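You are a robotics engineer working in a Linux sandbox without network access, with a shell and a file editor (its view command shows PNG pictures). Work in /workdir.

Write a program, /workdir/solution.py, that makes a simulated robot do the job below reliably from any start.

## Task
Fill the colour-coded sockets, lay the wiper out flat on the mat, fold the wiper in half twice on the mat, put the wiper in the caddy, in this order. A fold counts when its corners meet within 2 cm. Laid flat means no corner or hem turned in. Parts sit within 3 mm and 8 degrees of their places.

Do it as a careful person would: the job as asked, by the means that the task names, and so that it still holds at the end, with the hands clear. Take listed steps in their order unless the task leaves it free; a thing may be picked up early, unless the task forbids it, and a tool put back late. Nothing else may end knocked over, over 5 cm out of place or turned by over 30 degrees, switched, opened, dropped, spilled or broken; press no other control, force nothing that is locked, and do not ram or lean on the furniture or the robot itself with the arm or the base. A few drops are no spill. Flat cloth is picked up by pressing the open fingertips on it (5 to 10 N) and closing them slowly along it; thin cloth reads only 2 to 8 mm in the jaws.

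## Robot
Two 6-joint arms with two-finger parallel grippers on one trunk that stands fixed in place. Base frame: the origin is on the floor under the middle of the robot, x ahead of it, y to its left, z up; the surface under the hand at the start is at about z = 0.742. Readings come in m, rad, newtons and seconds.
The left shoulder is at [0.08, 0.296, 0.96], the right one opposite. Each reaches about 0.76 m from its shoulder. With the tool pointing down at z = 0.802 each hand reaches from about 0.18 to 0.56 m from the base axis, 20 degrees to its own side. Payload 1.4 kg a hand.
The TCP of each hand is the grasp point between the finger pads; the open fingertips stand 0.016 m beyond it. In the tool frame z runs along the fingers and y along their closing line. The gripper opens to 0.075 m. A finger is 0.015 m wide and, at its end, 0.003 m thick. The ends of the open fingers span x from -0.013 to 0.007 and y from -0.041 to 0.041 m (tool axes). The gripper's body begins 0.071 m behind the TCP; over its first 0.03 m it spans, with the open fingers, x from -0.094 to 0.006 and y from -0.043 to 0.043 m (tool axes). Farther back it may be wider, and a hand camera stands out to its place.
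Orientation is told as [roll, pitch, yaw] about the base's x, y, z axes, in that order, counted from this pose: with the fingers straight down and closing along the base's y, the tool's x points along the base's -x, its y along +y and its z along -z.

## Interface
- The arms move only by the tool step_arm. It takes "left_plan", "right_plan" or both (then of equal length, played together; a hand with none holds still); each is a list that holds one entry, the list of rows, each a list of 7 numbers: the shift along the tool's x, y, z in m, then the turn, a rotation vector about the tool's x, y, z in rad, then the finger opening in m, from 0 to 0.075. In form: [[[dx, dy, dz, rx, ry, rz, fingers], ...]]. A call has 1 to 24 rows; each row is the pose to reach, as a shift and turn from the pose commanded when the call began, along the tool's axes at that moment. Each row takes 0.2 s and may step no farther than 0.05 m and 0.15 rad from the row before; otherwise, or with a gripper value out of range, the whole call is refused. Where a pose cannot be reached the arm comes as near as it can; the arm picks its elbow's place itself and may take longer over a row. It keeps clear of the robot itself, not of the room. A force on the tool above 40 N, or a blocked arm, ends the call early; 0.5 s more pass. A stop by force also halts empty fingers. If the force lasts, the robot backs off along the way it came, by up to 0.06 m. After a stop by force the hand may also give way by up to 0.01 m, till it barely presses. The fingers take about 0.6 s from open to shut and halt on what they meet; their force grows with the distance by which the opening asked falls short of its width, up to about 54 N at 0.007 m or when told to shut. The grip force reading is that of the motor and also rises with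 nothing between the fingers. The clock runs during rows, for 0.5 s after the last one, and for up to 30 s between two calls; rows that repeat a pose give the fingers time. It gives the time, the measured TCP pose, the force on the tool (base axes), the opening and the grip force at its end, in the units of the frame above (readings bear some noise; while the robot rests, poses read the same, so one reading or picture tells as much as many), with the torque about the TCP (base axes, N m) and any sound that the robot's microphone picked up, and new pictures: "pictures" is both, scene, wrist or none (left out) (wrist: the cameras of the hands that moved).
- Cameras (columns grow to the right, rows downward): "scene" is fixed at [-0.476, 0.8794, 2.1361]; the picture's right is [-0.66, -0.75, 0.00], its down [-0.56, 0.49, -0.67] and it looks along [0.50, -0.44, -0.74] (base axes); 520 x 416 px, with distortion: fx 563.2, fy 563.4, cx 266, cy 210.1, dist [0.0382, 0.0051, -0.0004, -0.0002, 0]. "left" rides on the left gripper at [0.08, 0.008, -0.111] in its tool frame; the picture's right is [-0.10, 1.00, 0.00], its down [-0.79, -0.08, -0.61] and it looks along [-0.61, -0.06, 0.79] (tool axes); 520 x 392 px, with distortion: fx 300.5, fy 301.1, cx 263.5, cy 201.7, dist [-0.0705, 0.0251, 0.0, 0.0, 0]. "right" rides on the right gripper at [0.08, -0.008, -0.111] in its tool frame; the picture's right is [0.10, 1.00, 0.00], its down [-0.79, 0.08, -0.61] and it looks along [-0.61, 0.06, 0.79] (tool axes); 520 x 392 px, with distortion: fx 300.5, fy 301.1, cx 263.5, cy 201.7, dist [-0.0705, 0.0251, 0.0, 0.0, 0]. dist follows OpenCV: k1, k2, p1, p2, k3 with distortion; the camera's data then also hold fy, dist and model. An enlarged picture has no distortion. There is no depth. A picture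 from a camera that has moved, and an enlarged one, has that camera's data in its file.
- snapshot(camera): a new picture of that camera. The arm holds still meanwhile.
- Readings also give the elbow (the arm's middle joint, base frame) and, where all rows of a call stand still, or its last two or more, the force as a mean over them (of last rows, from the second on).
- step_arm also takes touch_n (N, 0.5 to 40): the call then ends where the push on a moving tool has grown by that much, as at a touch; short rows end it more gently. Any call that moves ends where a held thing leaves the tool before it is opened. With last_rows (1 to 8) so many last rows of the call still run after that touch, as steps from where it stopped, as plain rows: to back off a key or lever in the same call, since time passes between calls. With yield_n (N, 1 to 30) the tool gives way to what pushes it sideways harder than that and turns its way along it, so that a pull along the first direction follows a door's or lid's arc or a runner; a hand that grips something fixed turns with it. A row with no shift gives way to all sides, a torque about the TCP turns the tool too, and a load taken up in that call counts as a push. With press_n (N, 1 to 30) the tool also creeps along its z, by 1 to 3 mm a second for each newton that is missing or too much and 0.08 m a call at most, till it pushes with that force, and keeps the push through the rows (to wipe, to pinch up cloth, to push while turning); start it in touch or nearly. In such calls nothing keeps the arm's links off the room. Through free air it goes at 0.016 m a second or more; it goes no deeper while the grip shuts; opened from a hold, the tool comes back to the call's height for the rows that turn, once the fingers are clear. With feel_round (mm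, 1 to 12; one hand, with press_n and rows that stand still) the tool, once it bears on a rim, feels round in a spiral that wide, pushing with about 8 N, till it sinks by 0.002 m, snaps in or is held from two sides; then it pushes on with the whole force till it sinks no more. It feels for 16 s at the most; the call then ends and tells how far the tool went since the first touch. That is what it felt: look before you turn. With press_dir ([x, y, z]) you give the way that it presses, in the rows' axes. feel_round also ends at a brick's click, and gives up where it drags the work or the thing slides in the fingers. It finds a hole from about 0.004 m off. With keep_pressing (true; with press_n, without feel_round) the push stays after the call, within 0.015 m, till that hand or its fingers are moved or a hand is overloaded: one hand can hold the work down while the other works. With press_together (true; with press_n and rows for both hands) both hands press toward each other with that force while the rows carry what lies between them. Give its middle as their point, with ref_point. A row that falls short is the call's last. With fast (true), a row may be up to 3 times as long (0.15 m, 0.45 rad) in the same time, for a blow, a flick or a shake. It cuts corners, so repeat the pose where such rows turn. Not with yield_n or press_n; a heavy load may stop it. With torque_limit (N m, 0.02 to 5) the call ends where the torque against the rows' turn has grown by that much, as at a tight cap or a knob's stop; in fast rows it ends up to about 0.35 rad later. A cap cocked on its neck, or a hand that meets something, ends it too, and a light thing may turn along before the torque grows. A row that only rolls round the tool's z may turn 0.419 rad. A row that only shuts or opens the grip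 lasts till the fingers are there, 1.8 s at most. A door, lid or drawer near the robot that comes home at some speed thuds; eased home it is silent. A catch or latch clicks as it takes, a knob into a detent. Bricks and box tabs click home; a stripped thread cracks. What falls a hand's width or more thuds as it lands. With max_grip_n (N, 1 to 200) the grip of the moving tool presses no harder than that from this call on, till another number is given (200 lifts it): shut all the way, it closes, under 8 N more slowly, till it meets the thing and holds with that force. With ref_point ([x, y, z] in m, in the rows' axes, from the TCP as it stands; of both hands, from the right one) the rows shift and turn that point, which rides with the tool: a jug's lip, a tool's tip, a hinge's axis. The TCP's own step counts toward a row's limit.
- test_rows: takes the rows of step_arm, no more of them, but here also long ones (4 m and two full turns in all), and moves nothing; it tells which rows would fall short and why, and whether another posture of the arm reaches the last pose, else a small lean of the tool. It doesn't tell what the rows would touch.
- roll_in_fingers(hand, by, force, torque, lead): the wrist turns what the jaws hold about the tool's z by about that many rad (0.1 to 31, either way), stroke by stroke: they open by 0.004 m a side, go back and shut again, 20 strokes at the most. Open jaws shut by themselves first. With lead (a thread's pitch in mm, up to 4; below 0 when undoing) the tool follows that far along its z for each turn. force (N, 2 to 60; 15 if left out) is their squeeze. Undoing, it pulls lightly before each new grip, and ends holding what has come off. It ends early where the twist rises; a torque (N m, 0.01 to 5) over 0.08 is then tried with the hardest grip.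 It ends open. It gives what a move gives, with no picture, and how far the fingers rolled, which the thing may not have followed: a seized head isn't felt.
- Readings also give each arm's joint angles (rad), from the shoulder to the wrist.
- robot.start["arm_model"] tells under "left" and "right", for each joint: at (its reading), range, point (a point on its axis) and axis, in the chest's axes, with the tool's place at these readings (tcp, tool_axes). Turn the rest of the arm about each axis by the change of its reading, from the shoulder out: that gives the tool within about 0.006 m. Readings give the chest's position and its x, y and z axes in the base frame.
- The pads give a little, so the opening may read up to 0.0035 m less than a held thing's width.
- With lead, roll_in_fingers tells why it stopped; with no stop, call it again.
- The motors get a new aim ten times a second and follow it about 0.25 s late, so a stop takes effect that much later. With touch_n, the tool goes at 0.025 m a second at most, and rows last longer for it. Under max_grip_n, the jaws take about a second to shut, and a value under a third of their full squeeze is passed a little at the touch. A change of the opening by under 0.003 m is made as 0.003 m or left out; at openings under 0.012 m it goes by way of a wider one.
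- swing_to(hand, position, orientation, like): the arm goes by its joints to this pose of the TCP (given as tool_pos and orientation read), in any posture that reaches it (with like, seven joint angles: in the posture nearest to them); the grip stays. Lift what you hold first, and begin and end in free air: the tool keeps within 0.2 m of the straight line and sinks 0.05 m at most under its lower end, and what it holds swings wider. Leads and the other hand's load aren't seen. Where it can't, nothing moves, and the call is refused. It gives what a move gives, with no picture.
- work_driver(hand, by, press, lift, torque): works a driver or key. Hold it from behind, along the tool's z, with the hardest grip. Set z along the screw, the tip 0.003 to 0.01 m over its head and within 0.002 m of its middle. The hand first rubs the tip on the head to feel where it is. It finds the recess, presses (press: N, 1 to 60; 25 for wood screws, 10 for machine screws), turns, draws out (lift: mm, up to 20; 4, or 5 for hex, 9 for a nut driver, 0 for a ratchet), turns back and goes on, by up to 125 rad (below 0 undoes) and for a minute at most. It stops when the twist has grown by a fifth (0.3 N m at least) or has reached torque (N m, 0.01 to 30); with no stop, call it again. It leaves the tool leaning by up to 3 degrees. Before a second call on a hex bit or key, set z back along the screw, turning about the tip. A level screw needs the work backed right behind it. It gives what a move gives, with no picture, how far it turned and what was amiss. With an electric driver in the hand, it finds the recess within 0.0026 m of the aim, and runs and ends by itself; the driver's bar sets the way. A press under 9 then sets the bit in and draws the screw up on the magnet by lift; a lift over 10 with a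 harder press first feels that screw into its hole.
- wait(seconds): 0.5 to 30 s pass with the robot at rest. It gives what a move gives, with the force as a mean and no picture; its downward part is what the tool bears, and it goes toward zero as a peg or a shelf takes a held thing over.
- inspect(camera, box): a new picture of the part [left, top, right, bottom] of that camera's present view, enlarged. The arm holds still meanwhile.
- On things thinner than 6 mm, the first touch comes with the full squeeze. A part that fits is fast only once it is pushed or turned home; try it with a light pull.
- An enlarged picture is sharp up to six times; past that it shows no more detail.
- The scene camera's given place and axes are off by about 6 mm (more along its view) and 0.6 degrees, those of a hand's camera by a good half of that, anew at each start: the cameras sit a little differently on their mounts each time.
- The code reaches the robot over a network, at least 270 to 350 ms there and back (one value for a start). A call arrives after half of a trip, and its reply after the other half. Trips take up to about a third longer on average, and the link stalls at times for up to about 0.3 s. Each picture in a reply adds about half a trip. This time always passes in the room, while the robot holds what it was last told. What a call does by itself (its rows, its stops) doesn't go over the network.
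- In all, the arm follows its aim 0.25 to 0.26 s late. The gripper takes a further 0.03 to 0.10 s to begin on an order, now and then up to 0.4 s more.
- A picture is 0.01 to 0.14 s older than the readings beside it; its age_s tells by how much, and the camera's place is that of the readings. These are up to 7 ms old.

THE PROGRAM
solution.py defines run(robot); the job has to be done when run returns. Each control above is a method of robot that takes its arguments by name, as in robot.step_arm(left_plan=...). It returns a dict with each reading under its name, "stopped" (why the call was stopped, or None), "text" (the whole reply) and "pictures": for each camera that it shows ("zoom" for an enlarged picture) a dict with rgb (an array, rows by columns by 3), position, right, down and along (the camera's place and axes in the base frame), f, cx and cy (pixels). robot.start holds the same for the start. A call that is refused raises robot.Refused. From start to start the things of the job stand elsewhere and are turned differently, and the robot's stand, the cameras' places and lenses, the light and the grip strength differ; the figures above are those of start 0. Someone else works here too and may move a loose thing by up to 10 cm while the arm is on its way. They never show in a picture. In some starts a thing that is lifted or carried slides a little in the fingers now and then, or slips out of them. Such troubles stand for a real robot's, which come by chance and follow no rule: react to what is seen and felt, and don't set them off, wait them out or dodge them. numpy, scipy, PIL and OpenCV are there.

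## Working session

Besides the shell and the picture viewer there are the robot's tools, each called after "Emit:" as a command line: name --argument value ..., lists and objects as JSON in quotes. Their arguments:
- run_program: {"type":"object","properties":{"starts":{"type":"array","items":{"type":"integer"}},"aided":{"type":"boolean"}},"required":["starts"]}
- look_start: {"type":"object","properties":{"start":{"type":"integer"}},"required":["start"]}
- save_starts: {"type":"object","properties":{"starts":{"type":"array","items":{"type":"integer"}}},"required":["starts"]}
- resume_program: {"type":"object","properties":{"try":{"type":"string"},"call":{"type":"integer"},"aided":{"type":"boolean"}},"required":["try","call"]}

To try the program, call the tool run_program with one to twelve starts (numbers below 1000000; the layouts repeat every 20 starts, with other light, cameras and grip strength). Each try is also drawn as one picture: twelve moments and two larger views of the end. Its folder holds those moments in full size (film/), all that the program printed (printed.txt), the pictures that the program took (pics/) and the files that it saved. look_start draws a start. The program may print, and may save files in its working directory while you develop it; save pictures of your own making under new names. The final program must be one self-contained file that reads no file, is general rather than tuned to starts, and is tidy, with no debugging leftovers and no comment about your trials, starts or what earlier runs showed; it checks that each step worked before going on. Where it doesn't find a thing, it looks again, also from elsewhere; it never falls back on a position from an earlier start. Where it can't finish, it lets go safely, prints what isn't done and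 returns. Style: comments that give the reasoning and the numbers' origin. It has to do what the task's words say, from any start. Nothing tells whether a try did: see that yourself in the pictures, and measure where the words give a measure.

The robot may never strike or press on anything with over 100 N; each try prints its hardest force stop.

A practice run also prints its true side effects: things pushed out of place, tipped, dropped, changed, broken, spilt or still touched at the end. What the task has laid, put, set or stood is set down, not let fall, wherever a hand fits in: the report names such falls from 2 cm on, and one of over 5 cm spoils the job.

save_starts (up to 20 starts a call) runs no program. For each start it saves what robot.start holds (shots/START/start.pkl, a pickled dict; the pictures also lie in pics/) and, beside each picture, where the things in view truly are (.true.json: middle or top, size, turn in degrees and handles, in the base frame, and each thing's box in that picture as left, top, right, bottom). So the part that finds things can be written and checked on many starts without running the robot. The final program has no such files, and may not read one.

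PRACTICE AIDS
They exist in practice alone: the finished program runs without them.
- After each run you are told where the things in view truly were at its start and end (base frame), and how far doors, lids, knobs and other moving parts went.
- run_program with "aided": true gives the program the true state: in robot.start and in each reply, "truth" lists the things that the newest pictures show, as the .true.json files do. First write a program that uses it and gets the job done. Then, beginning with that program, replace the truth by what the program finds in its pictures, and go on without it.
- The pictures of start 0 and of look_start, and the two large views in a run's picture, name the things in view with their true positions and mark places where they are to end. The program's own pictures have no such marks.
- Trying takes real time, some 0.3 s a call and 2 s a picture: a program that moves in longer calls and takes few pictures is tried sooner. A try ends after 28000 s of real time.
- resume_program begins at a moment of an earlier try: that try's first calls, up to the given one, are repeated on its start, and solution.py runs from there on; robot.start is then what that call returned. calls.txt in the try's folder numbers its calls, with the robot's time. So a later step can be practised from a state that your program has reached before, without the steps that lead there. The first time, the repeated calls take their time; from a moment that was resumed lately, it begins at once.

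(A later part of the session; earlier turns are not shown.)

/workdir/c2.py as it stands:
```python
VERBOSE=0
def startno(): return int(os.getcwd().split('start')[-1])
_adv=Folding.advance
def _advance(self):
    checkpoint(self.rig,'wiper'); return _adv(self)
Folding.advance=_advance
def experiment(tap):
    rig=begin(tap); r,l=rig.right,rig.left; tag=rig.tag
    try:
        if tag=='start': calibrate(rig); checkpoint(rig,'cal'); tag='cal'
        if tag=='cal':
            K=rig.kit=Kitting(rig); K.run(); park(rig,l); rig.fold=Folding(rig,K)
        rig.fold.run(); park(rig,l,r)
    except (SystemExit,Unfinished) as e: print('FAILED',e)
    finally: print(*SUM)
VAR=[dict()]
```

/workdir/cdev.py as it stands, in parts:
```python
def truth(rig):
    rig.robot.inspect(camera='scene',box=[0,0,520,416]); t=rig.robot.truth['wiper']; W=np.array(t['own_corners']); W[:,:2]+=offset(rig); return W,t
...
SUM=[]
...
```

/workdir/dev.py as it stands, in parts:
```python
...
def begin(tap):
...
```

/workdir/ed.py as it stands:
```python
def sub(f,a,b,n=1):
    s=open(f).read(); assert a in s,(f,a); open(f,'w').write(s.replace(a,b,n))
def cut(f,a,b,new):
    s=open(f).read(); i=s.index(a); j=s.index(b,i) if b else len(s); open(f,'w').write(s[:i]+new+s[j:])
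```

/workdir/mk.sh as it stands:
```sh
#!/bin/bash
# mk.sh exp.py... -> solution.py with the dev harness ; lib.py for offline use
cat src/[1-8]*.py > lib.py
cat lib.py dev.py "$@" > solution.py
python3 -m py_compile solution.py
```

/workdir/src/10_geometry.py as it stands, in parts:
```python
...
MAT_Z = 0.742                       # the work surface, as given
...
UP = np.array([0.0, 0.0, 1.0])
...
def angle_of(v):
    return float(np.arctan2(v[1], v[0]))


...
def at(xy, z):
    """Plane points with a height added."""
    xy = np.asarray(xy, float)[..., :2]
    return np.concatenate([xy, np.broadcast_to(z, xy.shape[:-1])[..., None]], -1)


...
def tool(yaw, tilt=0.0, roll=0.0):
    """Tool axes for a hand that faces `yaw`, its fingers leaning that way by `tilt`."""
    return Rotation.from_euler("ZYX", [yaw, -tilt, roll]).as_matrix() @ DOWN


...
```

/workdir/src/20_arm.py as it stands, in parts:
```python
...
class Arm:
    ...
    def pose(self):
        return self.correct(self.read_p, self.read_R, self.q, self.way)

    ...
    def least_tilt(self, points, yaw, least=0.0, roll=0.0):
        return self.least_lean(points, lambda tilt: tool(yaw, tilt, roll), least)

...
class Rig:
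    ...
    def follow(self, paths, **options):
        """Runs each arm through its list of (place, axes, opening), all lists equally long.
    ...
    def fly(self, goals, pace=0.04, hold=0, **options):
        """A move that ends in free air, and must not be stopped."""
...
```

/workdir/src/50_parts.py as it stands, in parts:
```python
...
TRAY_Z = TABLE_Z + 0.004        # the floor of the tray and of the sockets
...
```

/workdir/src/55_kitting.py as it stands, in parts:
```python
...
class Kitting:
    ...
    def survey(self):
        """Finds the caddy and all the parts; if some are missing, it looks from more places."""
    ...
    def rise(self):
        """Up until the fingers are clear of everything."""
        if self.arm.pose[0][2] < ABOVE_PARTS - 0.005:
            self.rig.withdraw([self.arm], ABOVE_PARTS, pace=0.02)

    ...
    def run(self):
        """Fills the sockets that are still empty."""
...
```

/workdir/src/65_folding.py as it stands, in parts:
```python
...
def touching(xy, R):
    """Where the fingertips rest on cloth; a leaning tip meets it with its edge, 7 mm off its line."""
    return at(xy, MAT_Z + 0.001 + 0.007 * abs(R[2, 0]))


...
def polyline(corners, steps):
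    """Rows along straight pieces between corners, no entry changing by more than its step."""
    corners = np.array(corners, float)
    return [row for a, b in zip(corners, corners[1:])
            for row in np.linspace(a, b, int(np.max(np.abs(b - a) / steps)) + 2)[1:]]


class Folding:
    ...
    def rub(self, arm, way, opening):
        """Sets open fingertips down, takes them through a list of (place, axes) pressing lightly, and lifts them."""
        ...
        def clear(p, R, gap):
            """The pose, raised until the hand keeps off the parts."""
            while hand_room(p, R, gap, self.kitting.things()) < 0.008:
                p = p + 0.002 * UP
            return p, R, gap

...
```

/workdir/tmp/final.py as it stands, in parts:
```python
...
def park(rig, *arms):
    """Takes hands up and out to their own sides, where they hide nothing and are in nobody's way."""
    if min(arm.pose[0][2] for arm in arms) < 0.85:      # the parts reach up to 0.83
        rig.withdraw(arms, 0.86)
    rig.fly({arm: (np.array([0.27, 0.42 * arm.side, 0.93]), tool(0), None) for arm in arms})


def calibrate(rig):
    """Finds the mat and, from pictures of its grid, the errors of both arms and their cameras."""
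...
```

View /workdir/tmp/sheet.png

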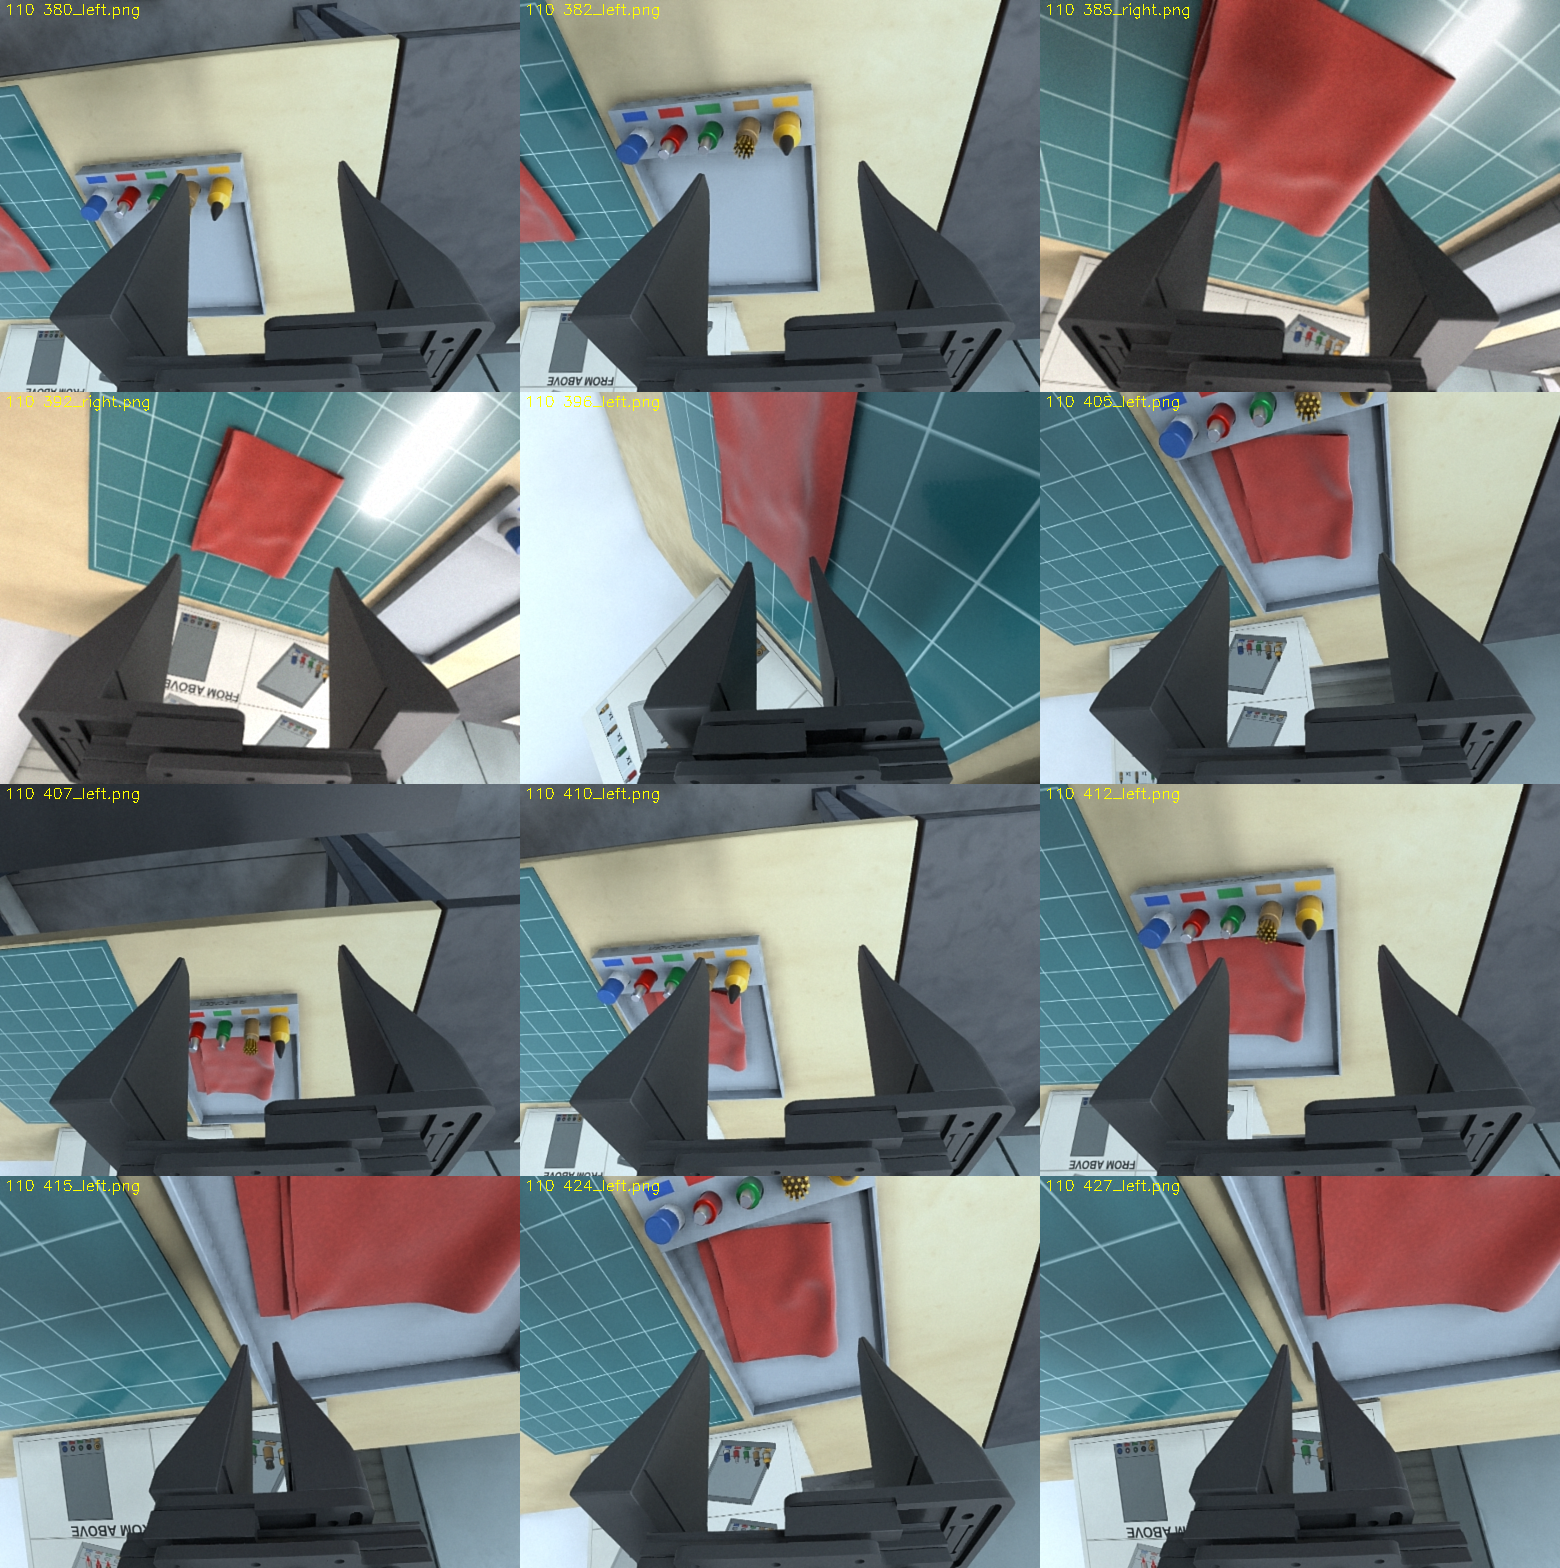

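```bash
cd /workdir; for d in runs/18[3-7]_*; do echo -n "$(basename $d): "; grep -h "scoop" $d/printed.txt | sed 's/.*\(P[0-9]*([^)]*)\)[^(]*scoop/\1 scoop/' | cut -c1-330; echo; done | grep -v '^$' | head -70; cat ed.py >/dev/null
```

```text
183_start38:     if len(paths)==1 and s.rig.left in paths: SUM.append('D[%.1f t%.2f]'%(s.rig.left.width*1e3,np.arcsin(np.hypot(*s.rig.left.pose[1][2,:1])))); s.mark('scooped')
183_start41:     if len(paths)==1 and s.rig.left in paths: SUM.append('D[%.1f t%.2f]'%(s.rig.left.width*1e3,np.arcsin(np.hypot(*s.rig.left.pose[1][2,:1])))); s.mark('scooped')
183_start44:     if len(paths)==1 and s.rig.left in paths: SUM.append('D[%.1f t%.2f]'%(s.rig.left.width*1e3,np.arcsin(np.hypot(*s.rig.left.pose[1][2,:1])))); s.mark('scooped')
183_start47:     if len(paths)==1 and s.rig.left in paths: SUM.append('D[%.1f t%.2f]'%(s.rig.left.width*1e3,np.arcsin(np.hypot(*s.rig.left.pose[1][2,:1])))); s.mark('scooped')
183_start48:     if len(paths)==1 and s.rig.left in paths: SUM.append('D[%.1f t%.2f]'%(s.rig.left.width*1e3,np.arcsin(np.hypot(*s.rig.left.pose[1][2,:1])))); s.mark('scooped')
183_start49:     if len(paths)==1 and s.rig.left in paths: SUM.append('D[%.1f t%.2f]'%(s.rig.left.width*1e3,np.arcsin(np.hypot(*s.rig.left.pose[1][2,:1])))); s.mark('scooped')
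183_start51:     if len(paths)==1 and s.rig.left in paths: SUM.append('D[%.1f t%.2f]'%(s.rig.left.width*1e3,np.arcsin(np.hypot(*s.rig.left.pose[1][2,:1])))); s.mark('scooped')
183_start54:     if len(paths)==1 and s.rig.left in paths: SUM.append('D[%.1f t%.2f]'%(s.rig.left.width*1e3,np.arcsin(np.hypot(*s.rig.left.pose[1][2,:1])))); s.mark('scooped')
183_start60:     if len(paths)==1 and s.rig.left in paths: SUM.append('D[%.1f t%.2f]'%(s.rig.left.width*1e3,np.arcsin(np.hypot(*s.rig.left.pose[1][2,:1])))); s.mark('scooped')
183_start62:     if len(paths)==1 and s.rig.left in paths: SUM.append('D[%.1f t%.2f]'%(s.rig.left.width*1e3,np.arcsin(np.hypot(*s.rig.left.pose[1][2,:1])))); s.mark('scooped')
183_start66:     if len(paths)==1 and s.rig.left in paths: SUM.append('D[%.1f t%.2f]'%(s.rig.left.width*1e3,np.arcsin(np.hypot(*s.rig.left.pose[1][2,:1])))); s.mark('scooped')
183_start76:     if len(paths)==1 and s.rig.left in paths: SUM.append('D[%.1f t%.2f]'%(s.rig.left.width*1e3,np.arcsin(np.hypot(*s.rig.left.pose[1][2,:1])))); s.mark('scooped')
184_start40: 
184_start47: 
184_start61: 
184_start64: 
184_start68: 
184_start69: 
184_start71: 
184_start74: 
184_start78: 
184_start82: 
184_start86: 
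184_start96: 
185_start24: 
185_start27: 
185_start28: 
185_start35: 
185_start38: 
185_start40: 
185_start42: 
185_start53: 
185_start54: 
185_start64: 
185_start68: 
185_start78: 
186_start63: P22(-2,1,1|-11,-2,16|-17,-1,14) scoop4.3 cad0 P38(-17,-1,2|-24,-3,15|-35,-4,15) h32 P17(-2,-1,2|5,-3,16|-4,-4,14) h10
186_start65: P16(1,2,2|-0,-3,13|-1,-9,13) scoop8.3 cad0 P15(2,1,2|-1,-2,14|-8,-2,13) h10
186_start67: P9(0,2,2|7,-2,6|4,-4,7) scoop3.9 cad0 P9(1,2,2|4,-1,8|0,-2,9) h5
186_start70: P21(-0,2,2|-4,-2,15|-17,1,12) scoop2.8 cad0 P25(-2,2,1|-7,-2,15|-22,3,12) h19 P17(-1,2,1|6,-2,15|-9,2,14) h14 P19(3,2,2|11,-2,15|-4,2,14) h15 P23(10,3,1|19,-1,13|3,3,14) h15 P33(21,5,0|31,1,12|15,4,14) P33 P33 P33 P33 P33
186_start72: P28(-6,6,1|-16,6,16|-23,1,16) scoop7.7 cad0 P38(-15,6,1|-23,4,16|-34,-1,16) h31 P27(15,3,0|7,2,16|-7,-1,15) h17 P28(22,2,0|15,1,15|0,-2,17) h16 P24(24,2,0|18,1,15|9,-1,18) h9
186_start73: P20(-5,10,1|2,4,13|-11,3,16) scoop3.9 cad0 P32(-6,11,1|-6,5,14|-26,5,17) h20 P18(-1,9,1|9,4,14|-7,4,16) h15 P22(0,9,2|20,3,9|3,1,18) h16 P26(0,8,2|25,1,8|14,0,16) h9
186_start75: P23(1,2,2|-14,-6,15|-20,-3,8) scoop3.3 cad0 P27(-0,2,2|-19,-7,13|-25,-4,8) h26 P23(15,1,0|-1,-8,13|-2,-7,14) h18 P20(19,-1,0|9,-8,14|9,-7,15) h11 P20 h11
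186_start77: P25(1,2,2|-11,-2,14|-20,-3,15) scoop3.4 cad0 P33(1,3,2|-24,-3,14|-29,-3,15) h28 P27(16,1,0|-3,-3,14|-5,-3,16) h18 P20(19,-2,0|12,-5,14|9,-4,17) h6
186_start79: P19(0,3,2|-11,-1,12|-15,-1,12) scoop3.6 cad0 P30(0,3,2|-23,-1,13|-27,0,12) h28 P18(3,-1,0|-1,-4,17|-3,-2,16) h7
186_start80: P21(-7,12,1|0,0,14|-14,1,15) scoop3.7 cad0 P24(-11,12,1|-6,1,15|-20,4,13) h17 P21(-5,11,1|6,-1,15|-7,2,13) h14 P20(-2,9,1|9,-1,14|-4,1,14) h13 P25(0,9,2|20,-3,12|5,-1,15) h14 P29(2,9,2|27,-4,8|12,-2,14) h14
186_start88: P21(2,2,2|-8,-2,15|-13,-5,15) scoop3.7 cad0 P33(1,2,2|-19,-6,15|-29,-6,15) h28 P25(14,0,1|-2,-7,15|-5,-7,15) h14 P18(14,-1,0|9,-5,15|6,-6,15) h3
186_start98: P25(-11,15,0|-8,3,16|-22,10,6) scoop3.5 cad0 P30(-13,16,0|-14,7,16|-26,14,5) h19 P19(-3,14,0|0,5,16|-10,12,7) h11 P19 h11
187_start63: P13(1,4,2|5,-1,8|3,-5,11) scoop4.0 cad0 P11(1,3,2|0,-1,9|-3,-2,10) h0
187_start65: P14(1,3,2|4,-1,11|2,-7,12) scoop3.7 cad0 P14(-0,3,2|-1,-0,11|-2,-4,13) h2
187_start67: P19(2,1,1|16,1,10|13,-3,10) scoop3.1 cad0 P14(1,2,2|6,2,12|3,1,12) h1
187_start70: P13(1,3,2|4,1,11|3,-2,13) scoop3.6 cad0 P17(1,3,2|-1,3,11|-11,3,12) h1
187_start72: P19(2,2,2|-5,-0,15|-10,-6,15) scoop2.9 cad0 P28(2,1,2|-18,1,14|-23,-1,14) h16 P25 h19 P24(4,1,1|-14,1,15|-16,-1,15) h16
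187_start73: P16(0,3,1|11,2,10|11,-3,11) scoop3.4 cad0 P11(-0,4,1|4,0,10|2,0,10) h1
187_start75: P16(1,2,2|-3,1,14|-4,-4,15) scoop3.4 cad0 P16(-0,3,2|-5,3,14|-7,2,14) h1
187_start77: P15(1,3,2|3,3,12|-3,-4,14) scoop7.0 cad0 P15(-0,3,2|-1,3,12|-6,-0,14) h6
187_start79: P13(0,2,2|6,-1,11|3,-1,12) scoop7.5 cad0 P13(1,2,2|3,-1,13|-2,-0,11) h1
187_start80: P13(0,4,1|12,-0,6|8,-1,7) scoop3.5 cad0 P8(0,4,1|2,-0,8|-4,2,7) h1
187_start88: P17(2,3,2|2,-1,12|-1,-9,14) scoop4.1 cad0 P16(1,2,2|-2,-1,12|-8,-4,14) h1
187_start98: P16(2,2,2|6,-3,9|5,-8,13) scoop4.0 cad0 P13(2,1,2|2,-3,10|-1,-3,13) h1
```

```bash
cd /workdir; cat > c9.py <<'EOF'
def _krun(self):
    self.survey()
Kitting.run=_krun
Folding.even_up=lambda s,o: True
def rel(rig,o):
    W,t=truth(rig); B=np.c_[-o.left,o.ahead]
    return np.c_[(W[[2,3,0],:2]-W[1,:2])@B,W[[2,3,0],2]-W[1,2]]*1e3, W[1,:2]@B*1e3
def stroke(F,o,kind,length):
    rig,arm,left,ahead=F.rig,F.rig.left,o.left,o.ahead; yaw=angle_of(ahead)
    nl,nr,fr,fl=o.corners
    where,mode=kind[0],kind[1:]
    start={'c':o.centre,'m':(nr+fr)/2+0.04*left,'f':fr-0.025*ahead+0.04*left,'n':nr+0.045*ahead+0.04*left,
           'L':(nl+fl)/2-0.025*left,'Q':fl-0.03*ahead-0.022*left}[where]
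    end=start-length*left
    R=tool(yaw,arm.least_tilt([at(p,MAT_Z+z) for p in (start,end) for z in (0,0.06)],yaw))
    rig.fly({arm:(at(start,MAT_Z+0.045),R,0.012)})
    if mode=='':
        F.rub(arm,[(xy,R) for xy in [start]+polyline([start,end],0.006)],0.012)
    else:
        h=float(mode)/1000
        def P(xy,up): return touching(xy,R)+(TRAY_Z-MAT_Z-0.001+h+up)*UP
        lag=np.zeros(3)
        for up in (0.014,0.004):
            rig.fly({arm:(P(start,up)+lag,R,0.012)},pace=0.012); lag+=0.7*(P(start,up)-arm.pose[0])
        rig.follow({arm:[(P(xy,0)+lag,R,0.012) for xy in [start,start]+polyline([start,end],0.004)]})
        p=arm.pose[0]; SUM.append('<z%.1f d%.0f>'%((p[2]-P(end,-h)[2])*1e3,(p[:2]-start)@-left*1e3))
        F.rise(arm)
def experiment(tap):
    rig=begin(tap); r,l=rig.right,rig.left; tag=rig.tag
    try:
        calibrate(rig)
        K=rig.kit=Kitting(rig); K.run(); park(rig,l); F=rig.fold=Folding(rig,K)
        F.run()
        print(*SUM[-7:]); SUM.clear()
        kinds=['L6','m','Q6','f','c','Q4','n','L4']
        n=startno()%len(kinds); kinds=kinds[n:]+kinds[:n]
        F.mark=lambda *a: None
        o=F.survey(); D,B=rel(rig,o)
        for kind in kinds:
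            todo=[(kind,0.018)]
            if D[1:,0].mean()>3: todo=[('c',-min(0.03,D[1:,0].mean()/1000+0.012))]+todo
            for k,length in todo:
                stroke(F,o,k,length); o2=F.survey(); D2,B2=rel(rig,o); o=o2
                d=D2-D
                print(k,round(length*1e3),*SUM,'d %d|%d|%d'%tuple(np.round(d[:,0])),'lat %d|%d'%tuple(np.round(d[1:,1])),'base %d'%round((B2-B)[0]),'-> %d|%d|%d z%d'%(*np.round(D2[:,0]),round(D2[1:,2].max())),end='; '); SUM.clear(); D,B=D2,B2
    except (SystemExit,Unfinished) as e: print('FAILED',e)
    finally: print(*SUM)
EOF
./mk.sh cdev.py c2.py c9.py
```

```text
(no output)
```

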